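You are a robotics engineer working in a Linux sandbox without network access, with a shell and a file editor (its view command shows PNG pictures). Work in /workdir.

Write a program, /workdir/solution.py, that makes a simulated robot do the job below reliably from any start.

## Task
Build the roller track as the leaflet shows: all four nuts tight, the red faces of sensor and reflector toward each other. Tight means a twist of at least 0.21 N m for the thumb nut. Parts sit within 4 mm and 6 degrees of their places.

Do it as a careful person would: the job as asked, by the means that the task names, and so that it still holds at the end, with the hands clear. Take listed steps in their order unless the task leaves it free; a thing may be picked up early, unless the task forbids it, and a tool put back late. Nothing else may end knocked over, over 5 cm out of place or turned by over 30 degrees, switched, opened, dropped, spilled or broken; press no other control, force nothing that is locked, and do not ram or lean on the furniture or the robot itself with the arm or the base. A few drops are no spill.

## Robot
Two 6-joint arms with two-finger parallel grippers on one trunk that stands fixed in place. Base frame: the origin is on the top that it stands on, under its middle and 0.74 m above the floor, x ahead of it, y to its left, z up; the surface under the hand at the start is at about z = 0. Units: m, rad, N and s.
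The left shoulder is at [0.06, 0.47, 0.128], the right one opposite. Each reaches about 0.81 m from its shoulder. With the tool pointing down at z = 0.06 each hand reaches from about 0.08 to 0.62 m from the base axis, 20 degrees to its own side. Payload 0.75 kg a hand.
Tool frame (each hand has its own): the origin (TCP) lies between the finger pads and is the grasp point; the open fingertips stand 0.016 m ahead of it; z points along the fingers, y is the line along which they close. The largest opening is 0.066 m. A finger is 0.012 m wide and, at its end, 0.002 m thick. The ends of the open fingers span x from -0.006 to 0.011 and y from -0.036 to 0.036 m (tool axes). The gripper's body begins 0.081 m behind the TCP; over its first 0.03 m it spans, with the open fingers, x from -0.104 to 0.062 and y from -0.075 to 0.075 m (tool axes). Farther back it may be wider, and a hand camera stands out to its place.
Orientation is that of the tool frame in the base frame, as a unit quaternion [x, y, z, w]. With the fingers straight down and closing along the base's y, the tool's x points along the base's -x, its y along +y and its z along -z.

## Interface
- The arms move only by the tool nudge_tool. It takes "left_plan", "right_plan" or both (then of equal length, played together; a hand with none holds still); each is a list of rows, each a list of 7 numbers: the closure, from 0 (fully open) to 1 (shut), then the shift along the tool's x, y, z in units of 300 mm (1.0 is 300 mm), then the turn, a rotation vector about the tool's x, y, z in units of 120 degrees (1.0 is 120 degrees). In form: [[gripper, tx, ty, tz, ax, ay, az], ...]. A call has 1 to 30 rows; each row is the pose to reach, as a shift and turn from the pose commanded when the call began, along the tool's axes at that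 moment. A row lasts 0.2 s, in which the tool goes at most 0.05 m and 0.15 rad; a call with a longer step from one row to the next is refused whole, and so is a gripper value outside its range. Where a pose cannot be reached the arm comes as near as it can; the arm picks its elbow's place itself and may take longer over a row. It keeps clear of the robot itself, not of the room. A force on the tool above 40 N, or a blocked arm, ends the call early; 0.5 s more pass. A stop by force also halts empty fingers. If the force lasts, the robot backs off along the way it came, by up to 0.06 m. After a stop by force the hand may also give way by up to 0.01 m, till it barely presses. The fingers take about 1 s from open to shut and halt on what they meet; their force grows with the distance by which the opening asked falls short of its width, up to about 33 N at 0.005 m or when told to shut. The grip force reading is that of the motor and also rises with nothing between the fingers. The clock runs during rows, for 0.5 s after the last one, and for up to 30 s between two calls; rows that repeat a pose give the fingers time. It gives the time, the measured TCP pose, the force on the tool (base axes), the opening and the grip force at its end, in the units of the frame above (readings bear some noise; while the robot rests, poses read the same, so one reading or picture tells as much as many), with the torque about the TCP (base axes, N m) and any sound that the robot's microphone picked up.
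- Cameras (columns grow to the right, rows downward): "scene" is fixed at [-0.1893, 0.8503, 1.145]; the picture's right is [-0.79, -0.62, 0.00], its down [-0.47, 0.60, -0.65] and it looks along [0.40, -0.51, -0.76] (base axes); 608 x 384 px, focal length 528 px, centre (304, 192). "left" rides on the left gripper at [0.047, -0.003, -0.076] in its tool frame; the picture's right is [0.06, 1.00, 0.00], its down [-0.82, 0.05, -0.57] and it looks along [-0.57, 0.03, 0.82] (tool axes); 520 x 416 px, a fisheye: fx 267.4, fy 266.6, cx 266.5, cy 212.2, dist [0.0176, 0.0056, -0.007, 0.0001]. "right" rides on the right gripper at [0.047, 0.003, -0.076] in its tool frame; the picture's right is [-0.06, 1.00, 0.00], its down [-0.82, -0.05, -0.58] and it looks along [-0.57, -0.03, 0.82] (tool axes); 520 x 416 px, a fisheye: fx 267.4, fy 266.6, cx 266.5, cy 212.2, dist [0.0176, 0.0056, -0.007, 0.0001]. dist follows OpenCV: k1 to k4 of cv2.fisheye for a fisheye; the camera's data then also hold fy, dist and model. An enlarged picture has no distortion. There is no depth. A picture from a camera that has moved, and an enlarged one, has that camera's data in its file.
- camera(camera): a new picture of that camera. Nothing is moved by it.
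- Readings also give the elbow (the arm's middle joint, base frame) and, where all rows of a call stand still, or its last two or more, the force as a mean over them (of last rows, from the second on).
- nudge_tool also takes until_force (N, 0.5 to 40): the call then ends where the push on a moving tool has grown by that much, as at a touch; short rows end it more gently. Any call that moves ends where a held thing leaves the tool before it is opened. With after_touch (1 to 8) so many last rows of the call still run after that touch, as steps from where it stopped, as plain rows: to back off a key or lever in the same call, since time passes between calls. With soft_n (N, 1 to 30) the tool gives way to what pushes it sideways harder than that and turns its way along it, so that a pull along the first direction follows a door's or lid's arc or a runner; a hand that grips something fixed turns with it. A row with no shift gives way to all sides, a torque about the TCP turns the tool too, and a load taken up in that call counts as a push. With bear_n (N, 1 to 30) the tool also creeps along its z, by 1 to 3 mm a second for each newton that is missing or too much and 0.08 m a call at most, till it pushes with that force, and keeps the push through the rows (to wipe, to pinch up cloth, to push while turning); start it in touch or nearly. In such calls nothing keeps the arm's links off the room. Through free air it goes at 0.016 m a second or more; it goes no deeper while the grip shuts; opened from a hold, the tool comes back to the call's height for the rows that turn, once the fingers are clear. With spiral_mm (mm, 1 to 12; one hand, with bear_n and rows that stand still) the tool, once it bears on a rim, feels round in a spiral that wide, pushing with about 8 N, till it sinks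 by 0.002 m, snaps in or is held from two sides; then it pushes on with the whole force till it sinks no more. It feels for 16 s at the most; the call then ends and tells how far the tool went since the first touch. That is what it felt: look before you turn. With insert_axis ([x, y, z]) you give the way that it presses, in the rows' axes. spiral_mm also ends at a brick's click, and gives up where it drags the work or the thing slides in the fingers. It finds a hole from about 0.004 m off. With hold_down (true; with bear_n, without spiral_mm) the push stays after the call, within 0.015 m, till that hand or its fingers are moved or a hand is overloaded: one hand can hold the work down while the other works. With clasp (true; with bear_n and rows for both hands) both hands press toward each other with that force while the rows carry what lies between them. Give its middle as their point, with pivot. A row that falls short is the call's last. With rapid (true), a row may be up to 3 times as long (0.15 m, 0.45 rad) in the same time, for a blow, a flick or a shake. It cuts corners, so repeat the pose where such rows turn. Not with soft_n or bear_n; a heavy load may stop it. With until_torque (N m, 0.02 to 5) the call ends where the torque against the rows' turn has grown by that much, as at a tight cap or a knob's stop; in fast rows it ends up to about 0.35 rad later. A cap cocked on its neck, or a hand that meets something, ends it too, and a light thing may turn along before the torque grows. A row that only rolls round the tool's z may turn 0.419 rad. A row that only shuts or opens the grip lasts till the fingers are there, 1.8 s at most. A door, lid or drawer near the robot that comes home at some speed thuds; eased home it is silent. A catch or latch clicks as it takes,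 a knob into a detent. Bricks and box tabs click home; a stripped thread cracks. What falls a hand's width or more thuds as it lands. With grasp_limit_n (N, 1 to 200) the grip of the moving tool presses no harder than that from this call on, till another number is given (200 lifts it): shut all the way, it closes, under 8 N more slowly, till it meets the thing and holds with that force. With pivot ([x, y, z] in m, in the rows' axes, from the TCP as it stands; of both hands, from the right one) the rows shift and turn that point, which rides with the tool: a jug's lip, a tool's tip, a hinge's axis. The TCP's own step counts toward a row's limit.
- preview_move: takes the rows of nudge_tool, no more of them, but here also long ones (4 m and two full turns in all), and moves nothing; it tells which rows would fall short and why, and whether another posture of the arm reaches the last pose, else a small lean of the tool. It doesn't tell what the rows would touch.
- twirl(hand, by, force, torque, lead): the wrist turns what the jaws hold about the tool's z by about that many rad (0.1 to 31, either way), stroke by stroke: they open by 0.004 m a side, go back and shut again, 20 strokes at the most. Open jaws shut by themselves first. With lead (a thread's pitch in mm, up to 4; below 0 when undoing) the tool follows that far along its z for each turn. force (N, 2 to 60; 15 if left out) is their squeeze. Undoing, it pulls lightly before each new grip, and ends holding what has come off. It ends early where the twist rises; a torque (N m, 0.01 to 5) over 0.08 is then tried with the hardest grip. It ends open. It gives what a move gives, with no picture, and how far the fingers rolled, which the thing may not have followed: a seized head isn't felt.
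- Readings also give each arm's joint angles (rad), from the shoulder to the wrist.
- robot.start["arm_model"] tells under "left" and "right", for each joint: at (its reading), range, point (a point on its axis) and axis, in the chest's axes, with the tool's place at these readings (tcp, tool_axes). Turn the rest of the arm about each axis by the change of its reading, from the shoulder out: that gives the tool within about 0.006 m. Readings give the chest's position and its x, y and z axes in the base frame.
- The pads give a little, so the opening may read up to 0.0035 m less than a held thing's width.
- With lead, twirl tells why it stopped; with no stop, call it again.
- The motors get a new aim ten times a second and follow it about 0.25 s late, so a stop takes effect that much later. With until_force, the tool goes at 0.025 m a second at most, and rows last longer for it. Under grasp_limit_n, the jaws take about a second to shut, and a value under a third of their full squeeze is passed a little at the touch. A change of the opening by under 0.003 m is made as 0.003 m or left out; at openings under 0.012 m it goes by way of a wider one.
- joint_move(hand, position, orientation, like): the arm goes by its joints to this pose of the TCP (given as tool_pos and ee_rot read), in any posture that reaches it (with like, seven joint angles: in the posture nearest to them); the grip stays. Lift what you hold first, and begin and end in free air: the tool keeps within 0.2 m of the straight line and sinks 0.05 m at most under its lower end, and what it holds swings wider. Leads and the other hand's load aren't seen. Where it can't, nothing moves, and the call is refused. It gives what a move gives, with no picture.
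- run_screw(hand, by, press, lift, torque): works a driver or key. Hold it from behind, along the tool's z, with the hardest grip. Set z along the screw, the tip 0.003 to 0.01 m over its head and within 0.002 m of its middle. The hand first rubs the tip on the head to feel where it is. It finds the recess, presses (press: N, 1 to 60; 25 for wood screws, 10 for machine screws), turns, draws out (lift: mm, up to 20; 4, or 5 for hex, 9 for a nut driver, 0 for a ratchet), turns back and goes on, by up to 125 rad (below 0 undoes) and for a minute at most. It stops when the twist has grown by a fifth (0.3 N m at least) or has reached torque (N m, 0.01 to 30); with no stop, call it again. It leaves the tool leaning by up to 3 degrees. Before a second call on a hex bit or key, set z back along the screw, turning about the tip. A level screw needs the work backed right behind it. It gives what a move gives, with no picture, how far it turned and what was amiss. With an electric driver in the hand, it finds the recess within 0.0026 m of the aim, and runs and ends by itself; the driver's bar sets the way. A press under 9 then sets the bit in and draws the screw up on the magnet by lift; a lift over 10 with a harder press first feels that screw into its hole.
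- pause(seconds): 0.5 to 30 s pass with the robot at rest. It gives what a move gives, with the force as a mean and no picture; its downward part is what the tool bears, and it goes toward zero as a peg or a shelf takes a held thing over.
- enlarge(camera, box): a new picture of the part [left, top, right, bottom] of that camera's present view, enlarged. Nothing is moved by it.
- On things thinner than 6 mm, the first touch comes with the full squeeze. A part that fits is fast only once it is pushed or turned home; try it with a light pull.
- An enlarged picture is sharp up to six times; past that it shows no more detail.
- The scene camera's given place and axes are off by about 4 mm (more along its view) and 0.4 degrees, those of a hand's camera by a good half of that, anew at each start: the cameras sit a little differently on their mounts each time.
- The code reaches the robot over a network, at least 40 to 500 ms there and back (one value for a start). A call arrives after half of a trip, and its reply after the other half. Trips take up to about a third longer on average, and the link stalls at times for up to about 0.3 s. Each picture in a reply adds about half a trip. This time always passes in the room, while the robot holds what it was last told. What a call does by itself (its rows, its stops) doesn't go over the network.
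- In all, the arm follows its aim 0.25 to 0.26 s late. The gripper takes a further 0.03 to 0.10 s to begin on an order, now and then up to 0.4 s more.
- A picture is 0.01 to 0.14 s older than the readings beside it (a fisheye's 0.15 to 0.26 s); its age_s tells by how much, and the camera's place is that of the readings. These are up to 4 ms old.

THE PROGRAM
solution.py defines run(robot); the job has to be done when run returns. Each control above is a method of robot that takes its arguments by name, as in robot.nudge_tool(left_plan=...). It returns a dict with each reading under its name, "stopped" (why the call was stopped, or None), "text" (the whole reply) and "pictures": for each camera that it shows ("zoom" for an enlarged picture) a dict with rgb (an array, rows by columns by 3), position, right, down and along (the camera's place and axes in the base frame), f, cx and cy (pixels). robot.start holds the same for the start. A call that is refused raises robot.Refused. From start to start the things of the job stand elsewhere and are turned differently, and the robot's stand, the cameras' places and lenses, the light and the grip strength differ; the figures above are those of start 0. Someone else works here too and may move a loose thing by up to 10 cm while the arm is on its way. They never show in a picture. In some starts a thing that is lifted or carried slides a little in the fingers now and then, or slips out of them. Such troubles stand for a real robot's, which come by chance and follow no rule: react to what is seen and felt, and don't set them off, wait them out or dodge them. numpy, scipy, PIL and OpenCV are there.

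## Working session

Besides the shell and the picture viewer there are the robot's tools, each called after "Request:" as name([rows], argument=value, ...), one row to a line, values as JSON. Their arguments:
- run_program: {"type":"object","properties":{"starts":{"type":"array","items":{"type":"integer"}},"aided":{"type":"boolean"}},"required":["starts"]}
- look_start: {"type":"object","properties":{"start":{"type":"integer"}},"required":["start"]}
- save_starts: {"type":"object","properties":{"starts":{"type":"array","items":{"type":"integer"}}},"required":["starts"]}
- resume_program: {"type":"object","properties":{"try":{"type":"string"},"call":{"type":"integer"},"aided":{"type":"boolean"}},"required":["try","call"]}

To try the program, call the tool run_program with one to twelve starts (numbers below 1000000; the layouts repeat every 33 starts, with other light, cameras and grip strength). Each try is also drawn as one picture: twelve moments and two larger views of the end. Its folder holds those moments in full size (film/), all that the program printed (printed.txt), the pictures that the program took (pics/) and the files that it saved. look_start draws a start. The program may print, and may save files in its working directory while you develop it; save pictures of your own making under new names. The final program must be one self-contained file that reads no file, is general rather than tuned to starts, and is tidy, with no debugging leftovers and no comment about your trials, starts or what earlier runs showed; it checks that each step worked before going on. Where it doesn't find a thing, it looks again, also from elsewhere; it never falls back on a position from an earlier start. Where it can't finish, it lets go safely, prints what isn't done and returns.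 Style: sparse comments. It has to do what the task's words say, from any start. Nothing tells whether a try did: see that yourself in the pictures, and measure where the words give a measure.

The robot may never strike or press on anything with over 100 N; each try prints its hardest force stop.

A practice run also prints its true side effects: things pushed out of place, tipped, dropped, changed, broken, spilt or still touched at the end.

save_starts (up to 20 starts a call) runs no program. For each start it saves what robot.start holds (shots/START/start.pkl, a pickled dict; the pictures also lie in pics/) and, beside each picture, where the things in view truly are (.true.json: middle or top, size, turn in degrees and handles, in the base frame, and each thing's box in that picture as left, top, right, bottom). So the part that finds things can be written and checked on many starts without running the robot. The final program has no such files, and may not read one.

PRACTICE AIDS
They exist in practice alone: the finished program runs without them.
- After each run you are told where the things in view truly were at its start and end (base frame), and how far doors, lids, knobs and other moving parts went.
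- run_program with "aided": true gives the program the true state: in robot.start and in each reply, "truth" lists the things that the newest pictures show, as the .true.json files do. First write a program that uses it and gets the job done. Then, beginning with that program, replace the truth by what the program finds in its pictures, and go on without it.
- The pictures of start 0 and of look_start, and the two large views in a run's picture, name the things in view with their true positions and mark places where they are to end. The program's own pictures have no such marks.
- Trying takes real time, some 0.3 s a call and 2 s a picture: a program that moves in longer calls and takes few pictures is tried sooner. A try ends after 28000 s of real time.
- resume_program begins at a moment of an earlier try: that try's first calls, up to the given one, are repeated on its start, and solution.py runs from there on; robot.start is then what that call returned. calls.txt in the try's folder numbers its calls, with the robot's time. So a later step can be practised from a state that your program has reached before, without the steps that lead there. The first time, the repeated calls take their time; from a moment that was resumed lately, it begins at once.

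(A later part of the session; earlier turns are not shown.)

```bash
cd /workdir; sed -n 340,660p src/g_job.py; cat src/h_main.py
```

```text
        self.let_go(arm, way)

    # ---- fitting

    def sight(self, move):
        """Measures the held part and the plate in one view. Gives the pose that the part is to get, in that view's terms."""
        view, plate = self.in_hand(move.arm), self.cell.plate
        fit = Fit([view], plate_edges, plate, wobble(view, plate, 0.001, 0.003), (5, 3, 2), self.cell.boxes())
        note("  plate", fit.seen, round(fit.score, 2), np.round(((fit.T @ inv(plate) @ move.T)[:3, 3] - move.T[:3, 3]) * 1e3, 1))
        return fit.T @ inv(plate) @ move.T if fit.support > 20 and fit.score > 0.5 else move.T

    def enter(self, move, offset, drifts, feel):
        """Lowers the held part from above its seat, level by level. False if it hangs; where it landed then goes into drifts."""
        arm, part = move.arm, move.part
        depth = move.seat.mouth - move.T[2, 3]
        ends = np.outer([1, -1], [0.9 * part.high[0], 0, 0])
        self.move(arm, arm.line(shift(z=depth + 0.02) @ move.T @ arm.held[1]), free=False, rest=2)
        goal = self.sight(move)

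        def target(z):
            return shift(z=z) @ goal @ offset @ arm.held[1], inv(arm.held[1])[:3, 3], max(0.03, part.high[0])
        arm.approach(*target(depth + 0.003))
        note("  above", np.round(apply(inv(shift(z=depth) @ goal) @ arm.tool @ inv(arm.held[1]), ends) - ends, 4).ravel() * 1e3)
        for level in LEVELS[part.kind]:
            z = max(depth - level, -0.001)
            for push in range(3):
                if arm.creep(*target(z)):
                    return False
                goal = self.sight(move)
                height = apply(inv(goal) @ part.T, ends)[:, 2].max()
                note("  level", level, np.round(apply(inv(shift(z=z) @ goal) @ part.T, ends) - ends, 4).ravel() * 1e3, arm.force)
                drift = log6(inv(goal @ offset) @ part.T) * [1, 1, 0, 0, 0, 1]
                if part.kind == "nut" and self.catch_thread(arm, shift(z=NUT_RUN) @ goal):
                    return True
                if part.kind != "nut" and height < max(z, 0) + (0.0035 if z > 0 else 0.002 * (push + 1)):
                    break
                if part.kind == "nut" or height > depth - 0.0025:
                    drifts.append(drift)
                    return feel and self.feel_in(move)
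                if push == 2 or height > z + 0.008:
                    return False
        return True

    def feel_in(self, move):
        """Lets a part that stands on the tips of its pins find them. True if it has then sunk home."""
        move.arm.feel_down()
        goal = self.sight(move)
        note("  felt", np.round(log6(inv(goal) @ move.part.T) * 1e3, 1), move.arm.force)
        return (inv(goal) @ move.part.T)[2, 3] < 0.005

    def insert(self, move):
        arm, seat = move.arm, move.seat
        self.carry(move, move.put)
        drifts = [np.zeros(6)]
        for i, (x, y) in enumerate(TRIES):
            if self.enter(move, shift(x / 1000, y / 1000) @ exp6(-np.mean(drifts, axis=0)), drifts, seat.mouth == PIN_TOP and i % 3 > 0):
                break
        else:
            raise Failed("the %s doesn't go into its place" % seat.name)
        if seat.kind == "strip":
            self.settle(move)
        self.occupy(move)
        self.let_go(arm, move.put)
        self.confirm(arm, seat)

    def settle(self, move):
        """Presses a strip home. If it hangs on the end of a roller, it is lifted and brought down along the studs' inner sides."""
        arm, part = move.arm, move.part
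        outward = unit((move.T - self.cell.plate)[:3, 3] * [1, 1, 0])
        goal = self.sight(move)
        for way in (0.001, 0.003, 0.005, 0.007):
            for z in (0.009, -0.0015) if way > 0.001 else (-0.0015,):
                self.move(arm, arm.line(pose(way * outward + z * UP) @ goal @ arm.held[1], 0.004), free=False, rest=2)
            goal = self.sight(move)
            ends = apply(inv(goal) @ part.T, np.outer([1, -1], [0.1, 0, 0]))
            note("  settle", np.round(ends * 1e3, 1).ravel(), arm.force)
            if ends[:, 2].max() < 0.002:
                break

    def occupy(self, move):
        part, seat = move.part, move.seat
        part.T = self.cell.plate @ min(seat.poses(), key=lambda T: norm(log6(inv(self.cell.plate @ T) @ move.T)))
        part.T = shift(z=NUT_RUN * (part.kind == "nut")) @ part.T
        part.fitted, seat.part, seat.turned, seat.snug = True, part, 0.0, False

    def catch_thread(self, arm, T):
        """Gives the nut on the stud's tip a first turn. True if it then stands a light pull."""
        grip = arm.held[1]
        self.move(arm, arm.arc(shift(z=-0.001) @ T, grip, 0, max(min(self.space(arm).stroke(T, grip), 2.0), 0.4)), free=False)
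        before = arm.tool
        self.move(arm, arm.line(shift(z=0.009) @ before, 0.004), free=False)
        note("  pull up", np.round((arm.tool - before)[:3, 3] * 1e3, 1), arm.force)
        return arm.tool[2, 3] - before[2, 3] < 0.007 and arm.force[2] < -10.5

    def confirm(self, arm, seat, turns=(None, 0.0, 1.2)):
        """Checks that a part sits in its seat, if need be from several sides. If it doesn't, it counts as a loose part again."""
        part, seated, best = seat.part, seat.part.T, None
        for turn in turns:
            if turn is None:
                view = self.look(arm)
            else:
                view = self.look_from(arm, [planar(*seated[:2, 3], 0, a) @ hover(-back, 0, 0.17, 0, tilt) for tilt in (0, 0.3, 0.6)
                                            for back in (0.02, 0.06) for a in turn - arm.side * np.array([0.8, 0.2, 1.4, -0.4])])
            if view:
                near, far = self.fit(part, [view], resting(part, 0.0015, 0.01 + 0.1 * (part.kind == "nut"))), self.fit(part, [view], spread(*[0.006] * 3, 1e-3, 0.08, 0.08))
                fit = far if far.merit > near.merit + 0.1 * near.seen + 2 else near
                off = norm(apply(fit.T, part.points) - apply(seated, part.points)).max() if part.kind != "nut" else norm(fit.T[:3, 3] - seated[:3, 3])
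                note("confirm", part.kind, near.seen, round(near.score, 2), round(far.score, 2), fit is far, np.round(log6(inv(seated) @ fit.T) * 1e3, 1))
                if fit.score > 0.35 and fit.support > 14 and off < 0.004:
                    break
                best = fit if fit.score > (best.score if best else 0.4) else best
        else:
            part.fitted, seat.part = False, None
            if best is None:
                raise Lost(part)
            part.T = best.T
            raise Failed("the %s doesn't sit right" % seat.name)
        if part.kind in HOUSINGS and self.read_face(part) and part.T[:3, 1] @ seated[:3, 1] < 0:
            part.fitted, seat.part = False, None
            raise Failed("the %s faces the wrong way" % seat.name)
        seat.done = part.kind != "nut"

    def pull(self, arm, T, grip, span):
        """Turns the gripped nut from T in small steps till it is tight or the fingers slip. Gives the twist that was held."""
        angle, twists, start = 0.0, [0.0], arm.tool @ inv(grip)
        while angle < span and min(twists[-2:]) < TIGHT and sum(twist > SNUG for twist in twists) < 20:
            step = 0.12 if len(twists) > 2 and max(twists[-2:]) < SNUG else 0.04
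            before, after = arm.through([T @ rot_z(-a) @ grip for a in (angle, angle + step)])
            angle += step
            stopped = arm.send([arm.command + after - before] * 2)
            twists.append(arm.twist)
            if stopped or norm((arm.tool @ inv(grip) - start)[:2, 3]) > 0.004:
                break
        note("    pull", np.round(np.array(twists) * 100))
        return np.minimum(twists[1:], twists[:-1]).max()

    def stroke(self, arm, T, grip, span, slowly):
        """Turns the gripped nut from T and goes back with open fingers. Gives the angle turned and the twist met."""
        if slowly:
            twist = self.pull(arm, T, grip, span - 0.1)
        else:
            twist = SNUG if arm.follow(arm.arc(T, grip, 0, span), free=False, until_torque=0.25) else arm.twist
        angle = wrap(yaw_of(T) - yaw_of(arm.tool @ inv(grip)) - 1) + 1
        note("  stroke", round(angle, 2), round(twist, 2), arm.opening, arm.force, np.round(((arm.tool @ inv(grip))[:3, 3] - T[:3, 3]) * 1e3, 1))
        arm.grip(NUT_OPENING)
        self.move(arm, arm.arc(T, grip, angle, 0))
        return angle, twist

    def screw(self, seat):
        """Runs a nut down its stud and pulls it tight."""
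        part = seat.part
        plans = [(plan, arm) for arm in self.arms for plan in [Space(self.cell, arm, without=part).strokes(shift(z=NUT_RUN) @ self.cell.plate @ seat.T)] if plan]
        if not plans:
            raise Failed("there is no room to turn " + seat.name)
        (_, T, grip, span, way), arm = max(plans, key=lambda option: option[0][0])
        note("  screw", arm.name, "tilt", round(np.degrees(np.arccos(-grip[2, 2]))), "span", span)
        self.park(self.other(arm))
        self.travel(arm, way.top, MAX_OPENING)
        if self.refine(part, [self.look(arm)], 0.0015):
            T = shift(*part.T[:2, 3] - T[:2, 3]) @ T
        self.move(arm, arm.line(shift(z=0.02) @ T @ grip), NUT_OPENING, rest=2)
        self.move(arm, arm.line(T @ grip, 0.01), rest=2)
        pulls = 0
        for _ in range(int(130 / span)):
            arm.grip(0.0)
            if abs(arm.opening - NUT_WIDTH) > 0.005:
                self.let_go(arm, way)
                self.confirm(arm, seat)
                raise Failed("the grip on %s missed" % seat.name)
            if seat.turned > 55 and not seat.snug:  # it spins below its thread: lift it to the thread's start
                seat.turned = 0.0
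            down, left = NUT_RUN * min(seat.turned / NUT_TURN, 1), NUT_TURN - seat.turned
            slowly = seat.snug or -10 < left < 0.5
            angle, twist = self.stroke(arm, shift(z=-down) @ T, grip, span if slowly or left < 0 else min(span, left - 0.2), slowly)
            part.T = shift(z=NUT_RUN - down) @ self.cell.plate @ seat.T
            pulls += slowly and twist > 0.8 * TIGHT
            seat.done = slowly and (twist >= TIGHT or pulls >= 3)
            seat.turned, seat.snug = seat.turned + max(angle, 0.1), twist >= SNUG
            if seat.done:
                break
        note("  turned", seat.turned)
        self.let_go(arm, way)
        if not seat.done:
            raise Failed("%s doesn't get tight" % seat.name)

    # ---- the steps

    def carry_out(self, move):
        note("==", move.arm.name, move.part.kind, "->", move.seat.name if move.seat else np.round(move.T[:2, 3], 3), round(move.cost, 1),
             "tilt", round(np.degrees(np.arccos(-move.grip.T[2, 2]))))
        self.take(move)
        if move.seat:
            self.insert(move)
        else:
            self.put_down(move, move.T, move.put)

    def stand_up(self, first, second):
        """Passes a toppled part from one hand to the other in mid-air; the second hand sets it down upright."""
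        giver, taker, lying, part, hold = first.arm, second.arm, first.part, second.part, second.grip
        note("== stand up", giver.name, lying.kind, lying.lie, np.round(first.grip.T[:3, 3], 3), np.round(hold.T[:3, 3], 3), np.round(second.T[:2, 3], 2))
        self.take(first)
        self.travel(giver, first.T @ giver.held[1])
        self.in_hand(giver)
        part.T, opening = lying.T @ lying.upright, hold.width + 0.016
        self.travel(taker, part.T @ hold.T @ shift(z=-0.08), MAX_OPENING)
        for back in (0.045, 0.0):
            fit = Fit([self.look(taker)], part.edges, part.T, spread(*[0.002] * 3, *[0.02] * 3), (12, 7, 4, 2.5), arm_boxes(giver, giver.q, giver.opening))
            note("  offered", fit.seen, round(fit.score, 2), np.round(log6(inv(part.T) @ fit.T) * 1e3, 1))
            part.T = fit.T if fit.score > 0.4 else part.T
            self.move(taker, taker.line(part.T @ hold.T @ shift(z=-back), 0.015), opening if back == 0 else None, rest=2)
        taker.grip(0.0)
        if not hold.holds(taker.opening):
            taker.grip(opening)
            self.move(taker, taker.line(taker.tool @ shift(z=-0.08)))
            self.park(taker)
            raise Failed("the %s wasn't taken over" % part.kind)
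        giver.grip(first.grip.width + 0.012)
        giver.held, taker.held, self.taken, self.current = None, (part, hold.T), hold.T, second
        self.cell.parts[self.cell.parts.index(lying)] = part
        self.move(giver, giver.line(giver.tool @ shift(z=-0.06), 0.015), free=False)
        part.T = taker.tool @ inv(hold.T)
        self.park(giver)
        self.in_hand(taker)
        self.put_down(second, second.T, second.put)

    def step(self, seat):
        """Does the next thing that brings the seat nearer to being done."""
        if seat.part and seat.kind == "nut":
            return self.screw(seat)
        if seat.part:
            arm = self.nearest(seat.part.middle)
            self.park(self.other(arm))
            return self.confirm(arm, seat, (0.0, 1.2, -1.2))
        planner = Planner(self.cell, self.arms, self.seats)
        parts = [part for part in self.cell.parts if part.kind == seat.kind and not part.fitted]
        for part in parts:
            part.faced = part.faced or self.read_face(part)
            if not part.faced:
                raise Lost(part)
            moves = part.lie and planner.handover(part)
            if moves:
                return self.stand_up(*moves)
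        move = planner.clearing() or planner.next_move([part for part in parts if not part.lie], seat)
        if move:
            return self.carry_out(move)
        if self.cell.missing(seat.kind):
            self.search(seat.kind)
            raise Failed("a %s was not in sight" % seat.kind)
        raise Lost(min(parts, key=lambda part: part.belief), "can't be got at")

    def empty_hands(self):
        """Gets the hands empty and clear after a step went wrong."""
        move = self.current
        for arm in self.arms:
            for _ in range(2):
                if arm.held and not move.grip.holds(arm.opening):
                    move.part.T, arm.held = arm.tool @ inv(arm.held[1]), None
                    if move.seat and norm((move.part.T - move.T)[:2, 3]) < 0.01:
                        self.occupy(move)
                    else:
                        self.lost = move.part
                if not arm.held and arm.closure > 0.9:
                    arm.release(max(arm.opening, move.grip.width) + 0.012)
                self.withdraw(arm)
            if arm.held:
                self.put_down(move, move.origin, move.take)

    def recover(self):
        """Empties the hands and looks for a part that got lost."""
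        self.empty_hands()
        if self.lost:
            lost, self.lost = self.lost, None
            self.cell.parts.remove(lost)
            self.search(lost.kind, lost.middle)

    def complete(self, seat):
        """Works at one seat till it is done, recovering from setbacks."""
        problem, setbacks = None, 0
        while not seat.done:
            try:
                checkpoint(self)
                if problem:
                    self.recover()
                problem = None
                self.step(seat)
            except Failed as failure:
                note("FAILED", failure)
                problem, setbacks = failure, setbacks + 1
                self.lost = getattr(failure, "part", self.lost)
                if setbacks > 7:
                    raise

    def retighten(self, nuts):
        """A strip settles under its second nut, so all nuts are pulled again till they are fully down and stay tight."""
        for _ in range(4):
            before = [nut.turned for nut in nuts]
            for nut in nuts:
                nut.done = False
                self.complete(nut)
            if all(NUT_TURN - 1 < nut.turned < turned + 1.5 for nut, turned in zip(nuts, before)):
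                break

    def build(self):
        nuts = [seat for seat in self.seats if seat.kind == "nut"]
        for seat in self.seats:
            self.complete(seat)
            if seat in nuts[-1:]:
                self.retighten(nuts)
        for seat in [seat for seat in self.seats[:-1] if seat.mouth == PIN_TOP]:  # nothing holds these down
            seat.done = False
            self.complete(seat)

    def finish(self):
        """Sets down what is still held and takes both hands clear."""
        self.lost = None
        steps = [self.empty_hands] + [functools.partial(self.park, arm) for arm in self.arms]
        for step in steps if self.cell else []:
            try:
                step()
            except Failed as failure:
                print("While clearing up:", failure)


def run(robot):
    job = Job(robot)
    try:
        job.begin()
        job.build()
    except Exception as failure:
        print("Stopping:", failure)
    job.finish()
    undone = [seat.name for seat in job.seats if not seat.done]
    print("Not done: " + ", ".join(undone) if undone else "The roller track is built.")
```

```bash
cd /workdir; cat src/f_plan.py
```

```text
# ----------------------------------------------------------------- planning

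CRUISE = 0.11
NUT_WIDTH, NUT_OPENING, STROKE = 0.031, 0.043, 2.8
NUT_RUN, NUT_TURN = 0.007, 35.2  # how far a nut sinks and turns from the start of the thread to the strip
CAMERA, SIGHT = np.array([0.047, 0, -0.076]), np.array([-0.57, 0, 0.82])
PIN_TOP = 0.026
PINS = [(x, y) for x in (0.168, 0.188) for y in (0.088, -0.088)] + [(0.207, 0.035), (0.207, -0.035)]
# Heights of the fingertips over a part's underside, the best first, and places along the part.
HOLDS = {"rail": ((0.012, 0.021, 0.03), (0, 0.024, 0.048)), "strip": ((0.005, 0.009), (0, 0.024, 0.048, 0.072)),
         "roller": ((0.006, 0.0105), (0, 0.03, 0.045)), "brake roller": ((0.006, 0.0105), (0, 0.03, 0.045)), "nut": ((0.005, 0.0085), (0,)),
         "end stop": ((0.03, 0.042, 0.052), (0, 0.02, 0.032)), "sensor": ((0.04, 0.052, 0.062), (0,)), "reflector": ((0.04, 0.052, 0.062), (0,))}


def hover(x, y, z, yaw=0.0, tilt=0.0):
    return planar(x, y, z, yaw) @ rot_y(PI - tilt)


def finger_section(h):
    """The corners of the section of a shut finger, h behind its tip, in the tool frame."""
    x0, x1 = (np.interp(h, (0, 0.02, 0.04, 0.06), x) for x in ((-0.001, -0.011, -0.022, -0.03), (0.009, 0.0125, 0.017, 0.028)))
    return np.array([(x0, 0.082 * h, TIP[2] - h), (x1, min(0.0012 + 0.45 * h, 0.027), TIP[2] - h)])


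HAND_BOXES = np.array([((-0.036, -0.076, -0.105), (0.03, 0.076, -0.077)), ((0.04, -0.011, -0.105), (0.063, 0.011, -0.072)),
                       ((-0.104, -0.03, -0.145), (-0.04, 0.03, -0.095))])
BODY = np.concatenate([lattice(*box, 0.026) for box in HAND_BOXES])
FINGER = np.unique(np.concatenate([lattice(*finger_section(h), (0.006 + 0.1 * h) * np.array([1, 9, 1]))
                                   for h in (0, 0.006, 0.012, 0.02, 0.028, 0.037, 0.047, 0.058, 0.072)]), axis=0)


def joints(arm, q):
    """Where shoulder, elbow and wrist are, and the tool's pose."""
    q = q + arm.offsets
    T = forward(arm.side, q)
    elbow = apply(pose(shoulder(arm.side)) @ rot_z(-arm.side * q[0]) @ rot_y(q[1]), [CRANK, 0, UPPER])
    return shoulder(arm.side), elbow, apply(T, [0, 0, -HAND]), T


def beam(a, b, radius):
    x = unit(b - a)
    y = unit(np.cross(x, [0.01, 0.02, 1]))
    return pose(a, np.c_[x, y, np.cross(x, y)]), -np.full(3, radius), np.array([norm(b - a) + radius, radius, radius])


def arm_boxes(arm, q, opening):
    root, elbow, wrist, T = joints(arm, q)
    boxes = [beam(root, elbow, 0.05), beam(elbow, wrist, 0.045), (T, np.array([-0.045, -0.045, -HAND]), np.array([0.045, 0.045, -0.1]))]
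    boxes += [(T, low, high) for low, high in HAND_BOXES]
    for a, b in itertools.pairwise((0, 0.015, 0.03, 0.045, 0.095)):
        corners = np.r_[finger_section(a), finger_section(b)] + [0, opening / 2, 0]
        boxes += [(T, side.min(0), side.max(0)) for side in (corners, corners * [1, -1, 1])]
    return boxes


class Space:
    """The room that one arm has among the things of the cell."""

    def __init__(self, cell, arm, other=None, without=None):
        self.cell, self.arm = cell, arm
        big = np.full(3, 2.0)
        ground = np.clip(without.T[2, 3], -0.006, 0) if without else 0  # far from the plate, the part tells the bench's level best
        self.boxes = cell.furniture() + [(shift(z=ground - 2), -big, big), (shift(y=cell.side - 2.03), -big, big), (shift(cell.wall + 2), -big, big)]
        self.boxes += [post(cell.plate, x, y, 0.004, STUD_TOP) for x, y in STUDS] + [post(cell.plate, x, y, 0.003, PIN_TOP) for x, y in PINS]
        self.boxes += [post(np.eye(4), 0, 0, 0.025, 1.5), post(np.eye(4), 0, 0, 0.05, 0.04)]
        self.boxes += cell.boxes(without) + (arm_boxes(other, other.q, other.opening) if other else [])
        self.bases = [post(np.eye(4), *shoulder(side)[:2], 0.06, 0.18) for side in (1, -1)]

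    def gap(self, points, radii, boxes):
        """The least distance of balls from the boxes and from the clutter."""
        middle = points.mean(0)
        near = distances(middle[None], boxes)[:, 0] < norm(points - middle).max() + 0.08
        gaps = distances(points, [box for box, keep in zip(boxes, near) if keep] or boxes[:1]).min(0)
        cells = np.clip(np.round((points[:, :2] - self.cell.grid.low) / self.cell.grid.cell).astype(int), 0, np.array(self.cell.room.shape) - 1)
        room = self.cell.room[cells[:, 0], cells[:, 1]]
        return (np.minimum(gaps, np.maximum(room, points[:, 2] - np.interp(room, (-0.025, -0.012), (0.095, 0.062)))) - radii).min()

    def clearance(self, q, opening, load=None):
        """How far the arm, with the points of its load, keeps from everything."""
        root, elbow, wrist, T = joints(self.arm, q)
        finger = FINGER + [0, opening / 2, 0]
        groups = [(finger, 0.0), (finger * [1, -1, 1], 0.0), (BODY, 0.004)] + ([] if load is None else [(load, 0.0)])
        points = apply(T, np.concatenate([group for group, _ in groups]))
        radii = np.concatenate([np.full(len(group), radius) for group, radius in groups])
        links = np.r_[np.linspace(root, elbow, 7)[3:], np.linspace(elbow, wrist, 9)[1:], np.linspace(wrist, apply(T, [0, 0, -0.13]), 3)[1:]]
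        return min(self.gap(points, radii, self.boxes + self.bases), self.gap(links, 0.05, self.boxes))

    def free(self, q0, q1, opening, load, margin):
        a, b = forward(self.arm.side, q0), forward(self.arm.side, q1)
        n = int(max(norm(a[:3, 3] - b[:3, 3]) / 0.025, np.abs(q1 - q0).max() / 0.1)) + 2
        return all(self.clearance(q0 + (q1 - q0) * t, opening, load) > margin for t in sorted(np.arange(1, n) / n, key=lambda t: abs(t - 0.5)))

    def route(self, q0, q1, opening, load=None):
        """Joint targets that lead from q0 to q1 through free air, or None."""
        margin = min(0.012, self.clearance(q0, opening, load) - 0.002, self.clearance(q1, opening, load) - 0.002)
        if self.free(q0, q1, opening, load, margin):
            return [q1]
        rng = np.random.default_rng(0)
        vias = []
        for i in range(400):
            t, width = np.clip(rng.uniform(-0.2, 1.2), 0, 1), 0.1 + i / 400
            q = q0 + (q1 - q0) * t + rng.normal(size=6) * width * [0.4, 0.4, 0.4, 0.2, 0.4, 1.5] + np.array([0, -0.3, 0, 0, 0, 0]) * width
            if np.all(q > Q_LOW + 0.05) and np.all(q < Q_HIGH - 0.05) and self.clearance(q, opening, load) > 0.02:
                vias.append(q)
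        first, second = [], []
        for q in sorted(vias, key=lambda q: norm(q - q0) + norm(q - q1))[:200]:
            legs = self.free(q0, q, opening, load, margin), self.free(q, q1, opening, load, margin)
            if all(legs):
                return [q, q1]
            first, second = first + [q] * legs[0], second + [q] * legs[1]
        for a, b in itertools.product(first[:12], second[:12]):
            if self.free(a, b, opening, load, margin):
                return [a, b, q1]
        return None

    def stroke(self, T, grip):
        """How far the hand can turn a nut that stands at T clockwise, with room to open its fingers."""
        last = None
        for turn in np.arange(0, STROKE + 0.1, 0.2):
            q = self.arm.solve(T @ rot_z(-turn) @ grip, 0.06)
            if q is None or (last is not None and np.abs(q - last).max() > 0.5) or self.clearance(q, NUT_OPENING) < 0.007:
                return turn - 0.2
            last = q
        return STROKE

    def strokes(self, T):
        """The best way to run down the nut that stands at T: merit, its pose at the start of a stroke, grip, stroke, way there."""
        best = None
        for tilt in np.radians([0, 7, -7, 14, -14, 22, -22, 30, -30, 40]):
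            grip = shift(z=0.006) @ rot_y(PI - tilt) @ shift(*-TIP)
            for yaw in np.arange(0, 2 * PI, 0.2):
                if best is None or best[0] < STROKE - 4 * abs(tilt):
                    stroke = self.stroke(T @ rot_z(yaw), grip)
                    better = stroke > 0.5 and (best is None or stroke - 4 * abs(tilt) > best[0])
                    way = better and self.access(T @ rot_z(yaw) @ grip, 0.02, 0.045, NUT_OPENING)
                    if way:
                        best = stroke - 4 * abs(tilt), T @ rot_z(yaw), grip, stroke, Reach(T @ rot_z(yaw) @ grip, 0.026, way[0], NUT_OPENING, 0)
        return best

    def access(self, T, rise, lift, opening, load=None):
        """The way from T straight up by rise and on up by lift in all: its top pose and its cost, or None."""
        arm = self.arm
        ends = [arm.solve(shift(z=z) @ T, 0.04) for z in (0, rise)]
        if any(q is None for q in ends):
            return None
        least = 1.0
        for z in np.linspace(0, rise, int(rise / 0.02) + 2):
            q = arm.solve(shift(z=z) @ T)
            least = min(least, -1 if q is None else self.clearance(q, opening))
            if least < 0.0015:
                return None
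        inward = unit((shoulder(arm.side) - T[:3, 3]) * [1, 1, 0])
        for pull in (0, 0.015, 0.03, 0.06, -0.03):
            top = pose(inward * pull + UP * max(lift, rise)) @ T
            way = [arm.solve(blend(shift(z=rise) @ T, top, t), 0.03) for t in (1, 0.66, 0.33)]
            if all(q is not None and self.clearance(q, opening, load if pull else None) > 0.002 for q in way):
                if self.clearance(way[0], MAX_OPENING, load) > 0.004:
                    stretch = ramp(min(q[2] for q in ends), 1.3, 0.8)
                    limit = ramp(min(np.minimum(q - Q_LOW, Q_HIGH - q)[3:].min() for q in ends), 0.3, 0.0)
                    return top, 1.5 * stretch ** 2 + limit + 2 * ramp(least, 0.004, 0.0015) + 10 * abs(pull)
        return None


class Grip:
    """A way to hold a part: the tool's pose in the part's frame. It may tilt along the pads and lean a little across them."""

    def __init__(self, part, height, rank, along, turn, tilt, lean):
        across = part.kind != "nut" and abs(np.sin(turn)) > 0.5
        self.width = NUT_WIDTH if part.kind == "nut" else part.size[0 if across else 1]
        self.height, self.along = height, along
        self.T = rot_z(turn) @ shift(along, 0, height) @ rot_x(lean) @ rot_y(PI - tilt) @ shift(*-TIP)
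        self.load = apply(inv(self.T), part.points)
        self.cost = (tilt / 0.45) ** 2 + 25 * abs(lean) + rank * (0.7 if part.size[2] > 0.035 else 2 if part.kind == "nut" else 4) + across * (not part.lie)
        if part.round:
            caps = unit(apply(inv(self.T), [(-ROLLER_BODY, 0, 0.028), (ROLLER_BODY, 0, 0.028)]) - CAMERA)
            self.cost += (along / 0.05) ** 2 + 1.5 * ((caps @ SIGHT)[caps[:, 0].argmax()] < np.cos(0.72))
        else:
            self.cost += (along / (0.035 if part.kind == "strip" else 0.024)) ** 2

    def holds(self, opening):
        return -0.0055 < opening - self.width < 0.0035


@functools.cache
def grips(kind, lie=0):
    heights, places = HOLDS[kind]
    count = {"nut": 6, "sensor": 4, "reflector": 4}.get(kind, 2)
    turns = np.arange(count) * 2 * PI / count
    if lie:
        heights, places, turns = (0.005, 0.01), (0.02,) if kind in HOUSINGS else (0.026, 0.036), turns[1::2] if kind in HOUSINGS else turns
    choices = (sorted({*places, *np.negative(places)}), turns,
               np.radians([0, 8, -8, 16, -16, 25, -25, 35, -35, 45, 54, 62]), (0.0,) if "roller" in kind or kind == "nut" else (0.0, 0.07, -0.07))
    part = Part(kind, np.eye(4), lie)
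    found = [Grip(part, height, rank, *choice) for rank, height in enumerate(heights) for choice in itertools.product(*choices)]
    return sorted((grip for grip in found if grip.cost < 8.5), key=lambda grip: grip.cost)


class Reach:
    """How an arm gets at a part in a given pose: tool pose, straight rise, pose to travel from, finger opening, cost."""

    def __init__(self, T, rise, top, opening, cost):
        self.T, self.rise, self.top, self.opening, self.cost = T, rise, top, opening, cost


def reach(space, part, T, grip, rise=None, leans=(0.0,)):
    """The best way to come at the part lying at T with that grip. The hand may lean aside by one of the leans."""
    rise = part.size[2] - grip.height + 0.012 if rise is None else rise
    pivot = ROLLER_RADIUS if part.round else grip.height
    best = None
    for lean in leans:
        axis = grip.T[:3, 1]
        tool = T @ shift(z=pivot) @ exp6(np.r_[0, 0, 0, lean * np.cross(axis, UP)]) @ shift(z=-pivot) @ grip.T
        for margin in (0.006, 0.004):
            extra = (lean / 0.12) ** 2 * (0.3 if part.round else 1) + 300 * (0.006 - margin)
            if best is None or extra < best.cost:
                slant = max(0, abs(lean) - 0.08) * (part.size[2] - grip.height) * (not part.round)
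                opening = min(grip.width + 2 * (margin + slant), MAX_OPENING)
                way = space.access(tool, rise, CRUISE - apply(T, part.points)[:, 2].min(), opening, grip.load)
                if way and (best is None or way[1] + extra < best.cost):
                    best = Reach(tool, rise, way[0], opening, way[1] + extra)
    return best


class Seat:
    """The place of a part on the plate. Below the level mouth it is caught by studs, pins or slots."""

    def __init__(self, kind, T, mouth, name):
        self.kind, self.T, self.mouth, self.name = kind, T, mouth, name
        self.part = None
        self.turned = 0.0
        self.snug = self.done = False

    def poses(self):
        """The poses of the part that fill the seat equally well."""
        count = {"sensor": 1, "reflector": 1, "nut": 12}.get(self.kind, 2)
        return [self.T @ rot_z(2 * PI * i / count) for i in range(count)]


RAIL_TOP = PLATE_TOP + SIZES["rail"][2]
STRIP_TOP = RAIL_TOP + SIZES["strip"][2]
AXLE = 0.042


def seats():
    """The leaflet's steps in their order, in the plate's frame."""
    sides = (("far", 0.088), ("near", -0.088))
    found = [Seat("rail", shift(0, y, PLATE_TOP), STUD_TOP, name + " rail") for name, y in sides]
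    found += [Seat("brake roller" if i == 3 else "roller", planar(x, 0, AXLE - ROLLER_RADIUS, PI / 2), RAIL_TOP, "roller %d" % (i + 1))
              for i, x in enumerate(SLOTS)]
    found += [Seat("strip", shift(0, y, RAIL_TOP), STUD_TOP, name + " strip") for name, y in sides]
    found += [Seat("nut", shift(x, y, STRIP_TOP), STUD_TOP, "nut %d" % (i + 1)) for i, (x, y) in enumerate(STUDS)]
    return found + [Seat("end stop", planar(0.207, 0, PLATE_TOP, PI / 2), PIN_TOP, "end stop"),
                    Seat("sensor", planar(0.178, 0.088, PLATE_TOP, PI), PIN_TOP, "sensor"),
                    Seat("reflector", shift(0.178, -0.088, PLATE_TOP), PIN_TOP, "reflector")]


class Move:
    """One carry: the arm takes the part with the grip and sets it down at T, which is its seat or a spot on the bench."""

    def __init__(self, arm, part, grip, take, T, put, cost, seat=None):
        self.arm, self.part, self.grip, self.take, self.T, self.put, self.cost, self.seat = arm, part, grip, take, T, put, cost, seat
        self.origin = part.T


LEANS = (0.0, 0.1, -0.1, 0.2, -0.2)


class Planner:
    def __init__(self, cell, arms, seats):
        self.cell, self.arms, self.seats = cell, arms, seats

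    def takes(self, part, arms, cell=None):
        """Yields (arm, grip, reach) for the ways in which the arms can take the part, the best grips first."""
        spaces = {arm: Space(cell or self.cell, arm, without=part) for arm in arms if norm(part.middle - shoulder(arm.side)) < 0.82}
        for grip, arm in itertools.product(grips(part.kind, part.lie), spaces):
            way = reach(spaces[arm], part, part.T, grip, leans=LEANS + (0.35, -0.35) * part.round)
            if way:
                way.cost += part.tried.count((arm, grip))
                yield arm, grip, way

    def seating(self, arm, part, grip, seat):
        """The best pose in the seat for that grip, and the way to it."""
        if part.kind == "strip" and np.abs(SLOTS - grip.along).min() < ROLLER_RADIUS:  # a finger would drag a roller along
            return None
        space = Space(self.cell, arm, without=part)
        options = []
        for early in (0,) if part.kind == "nut" else (0, 0.005, 0.012, 0.02, 0.03):
            for T in seat.poses() if not options and (early == 0 or early < 0.55 * (seat.mouth - seat.T[2, 3])) else []:
                T = shift(z=early) @ self.cell.plate @ T
                way = reach(space, part, T, grip, seat.mouth + 0.007 - T[2, 3], LEANS if part.round else (0.0,))
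                stroke = space.stroke(shift(z=NUT_RUN) @ T, grip.T) if way and part.kind == "nut" else STROKE
                if way and stroke > 0.7:
                    way.cost += (1 + 50 * early) * (early > 0) + 2 * ramp(stroke, 2.4, 0.6)
                    options.append((way.T @ inv(grip.T), way))
        return min(options, key=lambda option: option[1].cost, default=None)

    def direct(self, part, seat):
        best = None
        for arm, grip, take in self.takes(part, self.arms):
            if best and grip.cost > best.cost:
                break
            option = self.seating(arm, part, grip, seat)
            if option and (best is None or grip.cost + take.cost + option[1].cost < best.cost):
                best = Move(arm, part, grip, take, *option, grip.cost + take.cost + option[1].cost, seat)
        return best

    def spots(self, part, near, without):
        """Free places on the bench for a part, nearest to the point near first."""
        cell = self.cell
        boxes = Space(cell, self.arms[0], without=without).boxes
        boxes = [box for box in boxes if apply(box[0], box[2])[2] > 0.001]
        taken = cell.footprint(boxes, 0.0) | (cell.room < 0)
        room = cv2.distanceTransform(np.uint8(~taken), cv2.DIST_L2, 5) * cell.grid.cell
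        outline = lattice(part.low * [1, 1, 0], part.high * [1, 1, 0], 0.02)[:, :2]
        places = cell.grid.xy[3::7, 3::7].reshape(-1, 2)
        found = []
        for yaw in np.arange(0, PI if part.kind != "nut" else 0.1, PI / 6):
            cells = np.round((places[:, None] + outline @ rot_z(yaw)[:2, :2].T - cell.grid.low) / cell.grid.cell).astype(int)
            cells = np.clip(cells, 0, np.array(room.shape) - 1)
            gap = room[cells[..., 0], cells[..., 1]].min(1)
            cost = norm(places - near) * 10 + 2 * ramp(gap, 0.045, 0.015)
            found += [(c, planar(*p, 0, yaw)) for c, p in zip(cost[gap > 0.015], places[gap > 0.015])]
        return [T for _, T in sorted(found, key=lambda f: f[0])]

    def aside(self, part, seat):
        """A carry to a spot on the bench from which the part can be brought into its seat."""
        goal = self.cell.plate @ seat.T
        takes = {arm: list(itertools.islice(self.takes(part, [arm]), 8)) for arm in self.arms}
        ends = {}
        for arm in self.arms:
            options = ((grip, self.seating(arm, part, grip, seat)) for grip in grips(part.kind) if norm(goal[:3, 3] - shoulder(arm.side)) < 0.82)
            ends[arm] = [(grip, option[1].cost) for grip, option in itertools.islice((o for o in options if o[1]), 12)]
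        best = None
        for first, second in itertools.product(self.arms, repeat=2):
            if not takes[first] or not ends[second]:
                continue
            floor = min(grip.cost + way.cost for _, grip, way in takes[first]) + min(grip.cost + cost for grip, cost in ends[second])
            near = np.array([0.17, 0.0]) if first is not second else (shoulder(first.side)[:2] + part.T[:2, 3] + goal[:2, 3]) / 3
            spaces = Space(self.cell, first, without=part), Space(self.cell.before(seat, self.seats), second, without=part)
            for spot in self.spots(part, near, part)[:60]:
                if best and best.cost < floor + 0.6:
                    break
                for T in (spot, spot @ rot_z(PI)) if part.kind in HOUSINGS else (spot,):
                    onward = next((grip.cost + cost + way.cost for grip, cost in sorted(ends[second], key=lambda e: e[0].cost + e[1])[:6]
                                   for way in [reach(spaces[1], part, T, grip)] if way), None)
                    for _, grip, take in takes[first] if onward is not None else []:
                        cost = grip.cost + take.cost + onward
                        put = reach(spaces[0], part, T, grip) if best is None or cost < best.cost else None
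                        if put and (best is None or cost + put.cost < best.cost):
                            best = Move(first, part, grip, take, T, put, cost + put.cost)
        return best

    def clearing(self):
        """A carry that clears away a part which lies on the plate, or which the growing track would shut in."""
        frame = [(self.cell.plate, PLATE_LOW + [0.004, 0.004, 0], PLATE_HIGH + [-0.004, -0.004, 0.1])]
        for part in self.cell.parts:
            gap = distances(apply(part.T, part.points), frame).min()
            if not part.fitted and not part.lie and gap < 0.12:
                seats = [seat for seat in self.seats if seat.kind == part.kind and not seat.part]
                later = gap > 0 and next(self.takes(part, self.arms, self.cell.before(seats[-1], self.seats)), None)
                move = not (later and later[1].cost + later[2].cost < 6) and self.aside(part, seats[0])
                if move and (not later or gap < 0 or norm((move.T - part.T)[:2, 3]) > 0.05):
                    return move
        return None

    def handover(self, part):
        """Two carries that stand a toppled part up: one hand holds it out aslant, the other takes it and sets it down."""
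        upright = Part(part.kind, np.eye(4))
        takes = sorted(itertools.islice(self.takes(part, self.arms), 24), key=lambda take: take[1].cost + take[2].cost)
        spots = self.spots(upright, np.array([0.17, 0.0]), part)[:80]
        for (giver, grip, take), x, yaw in itertools.product(takes, (0.27, 0.2), (0, 0.4, -0.4)):
            taker = self.arms[giver is self.arms[0]]
            T = planar(x, 0, 0.21, yaw + PI * (giver.side > 0)) @ rot_x(PI / 4)
            if any(q is None or Space(self.cell, giver, without=part).clearance(q, grip.width, grip.load) < 0.02
                   for q in (giver.solve(T @ grip.T @ shift(z=-back), 0.15) for back in (0.06, 0))):
                continue
            space = Space(self.cell, taker, without=part)
            space.boxes += arm_boxes(giver, giver.solve(T @ grip.T), grip.width + 0.005)
            for hold in grips(part.kind):
                tool = T @ part.upright @ hold.T
                if all(q is not None and space.clearance(q, hold.width + 0.016) > 0.009
                       for q in (taker.solve(tool @ shift(z=-back), 0.15) for back in (0, 0.02, 0.045, 0.08))):
                    ground = Space(self.cell, taker, without=part)
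                    for spot in (spot @ rot_z(a) for spot in spots for a in (0, PI)):
                        put = reach(ground, upright, spot, hold)
                        if put and put.cost < 1:
                            upright.T = spot
                            return Move(giver, part, grip, take, T, None, 0), Move(taker, upright, hold, put, spot, put, 0)
        return None

    def next_move(self, parts, seat, detour=2.5):
        """The best carry that brings one of the parts into the seat or toward it."""
        moves = [move for part in parts for move in [self.direct(part, seat)] if move]
        if min((move.cost for move in moves), default=99) > detour:
            for part in parts:
                move = self.aside(part, seat)
                if move:
                    move.cost += detour
                    moves.append(move)
        return min(moves, key=lambda move: move.cost, default=None)
```

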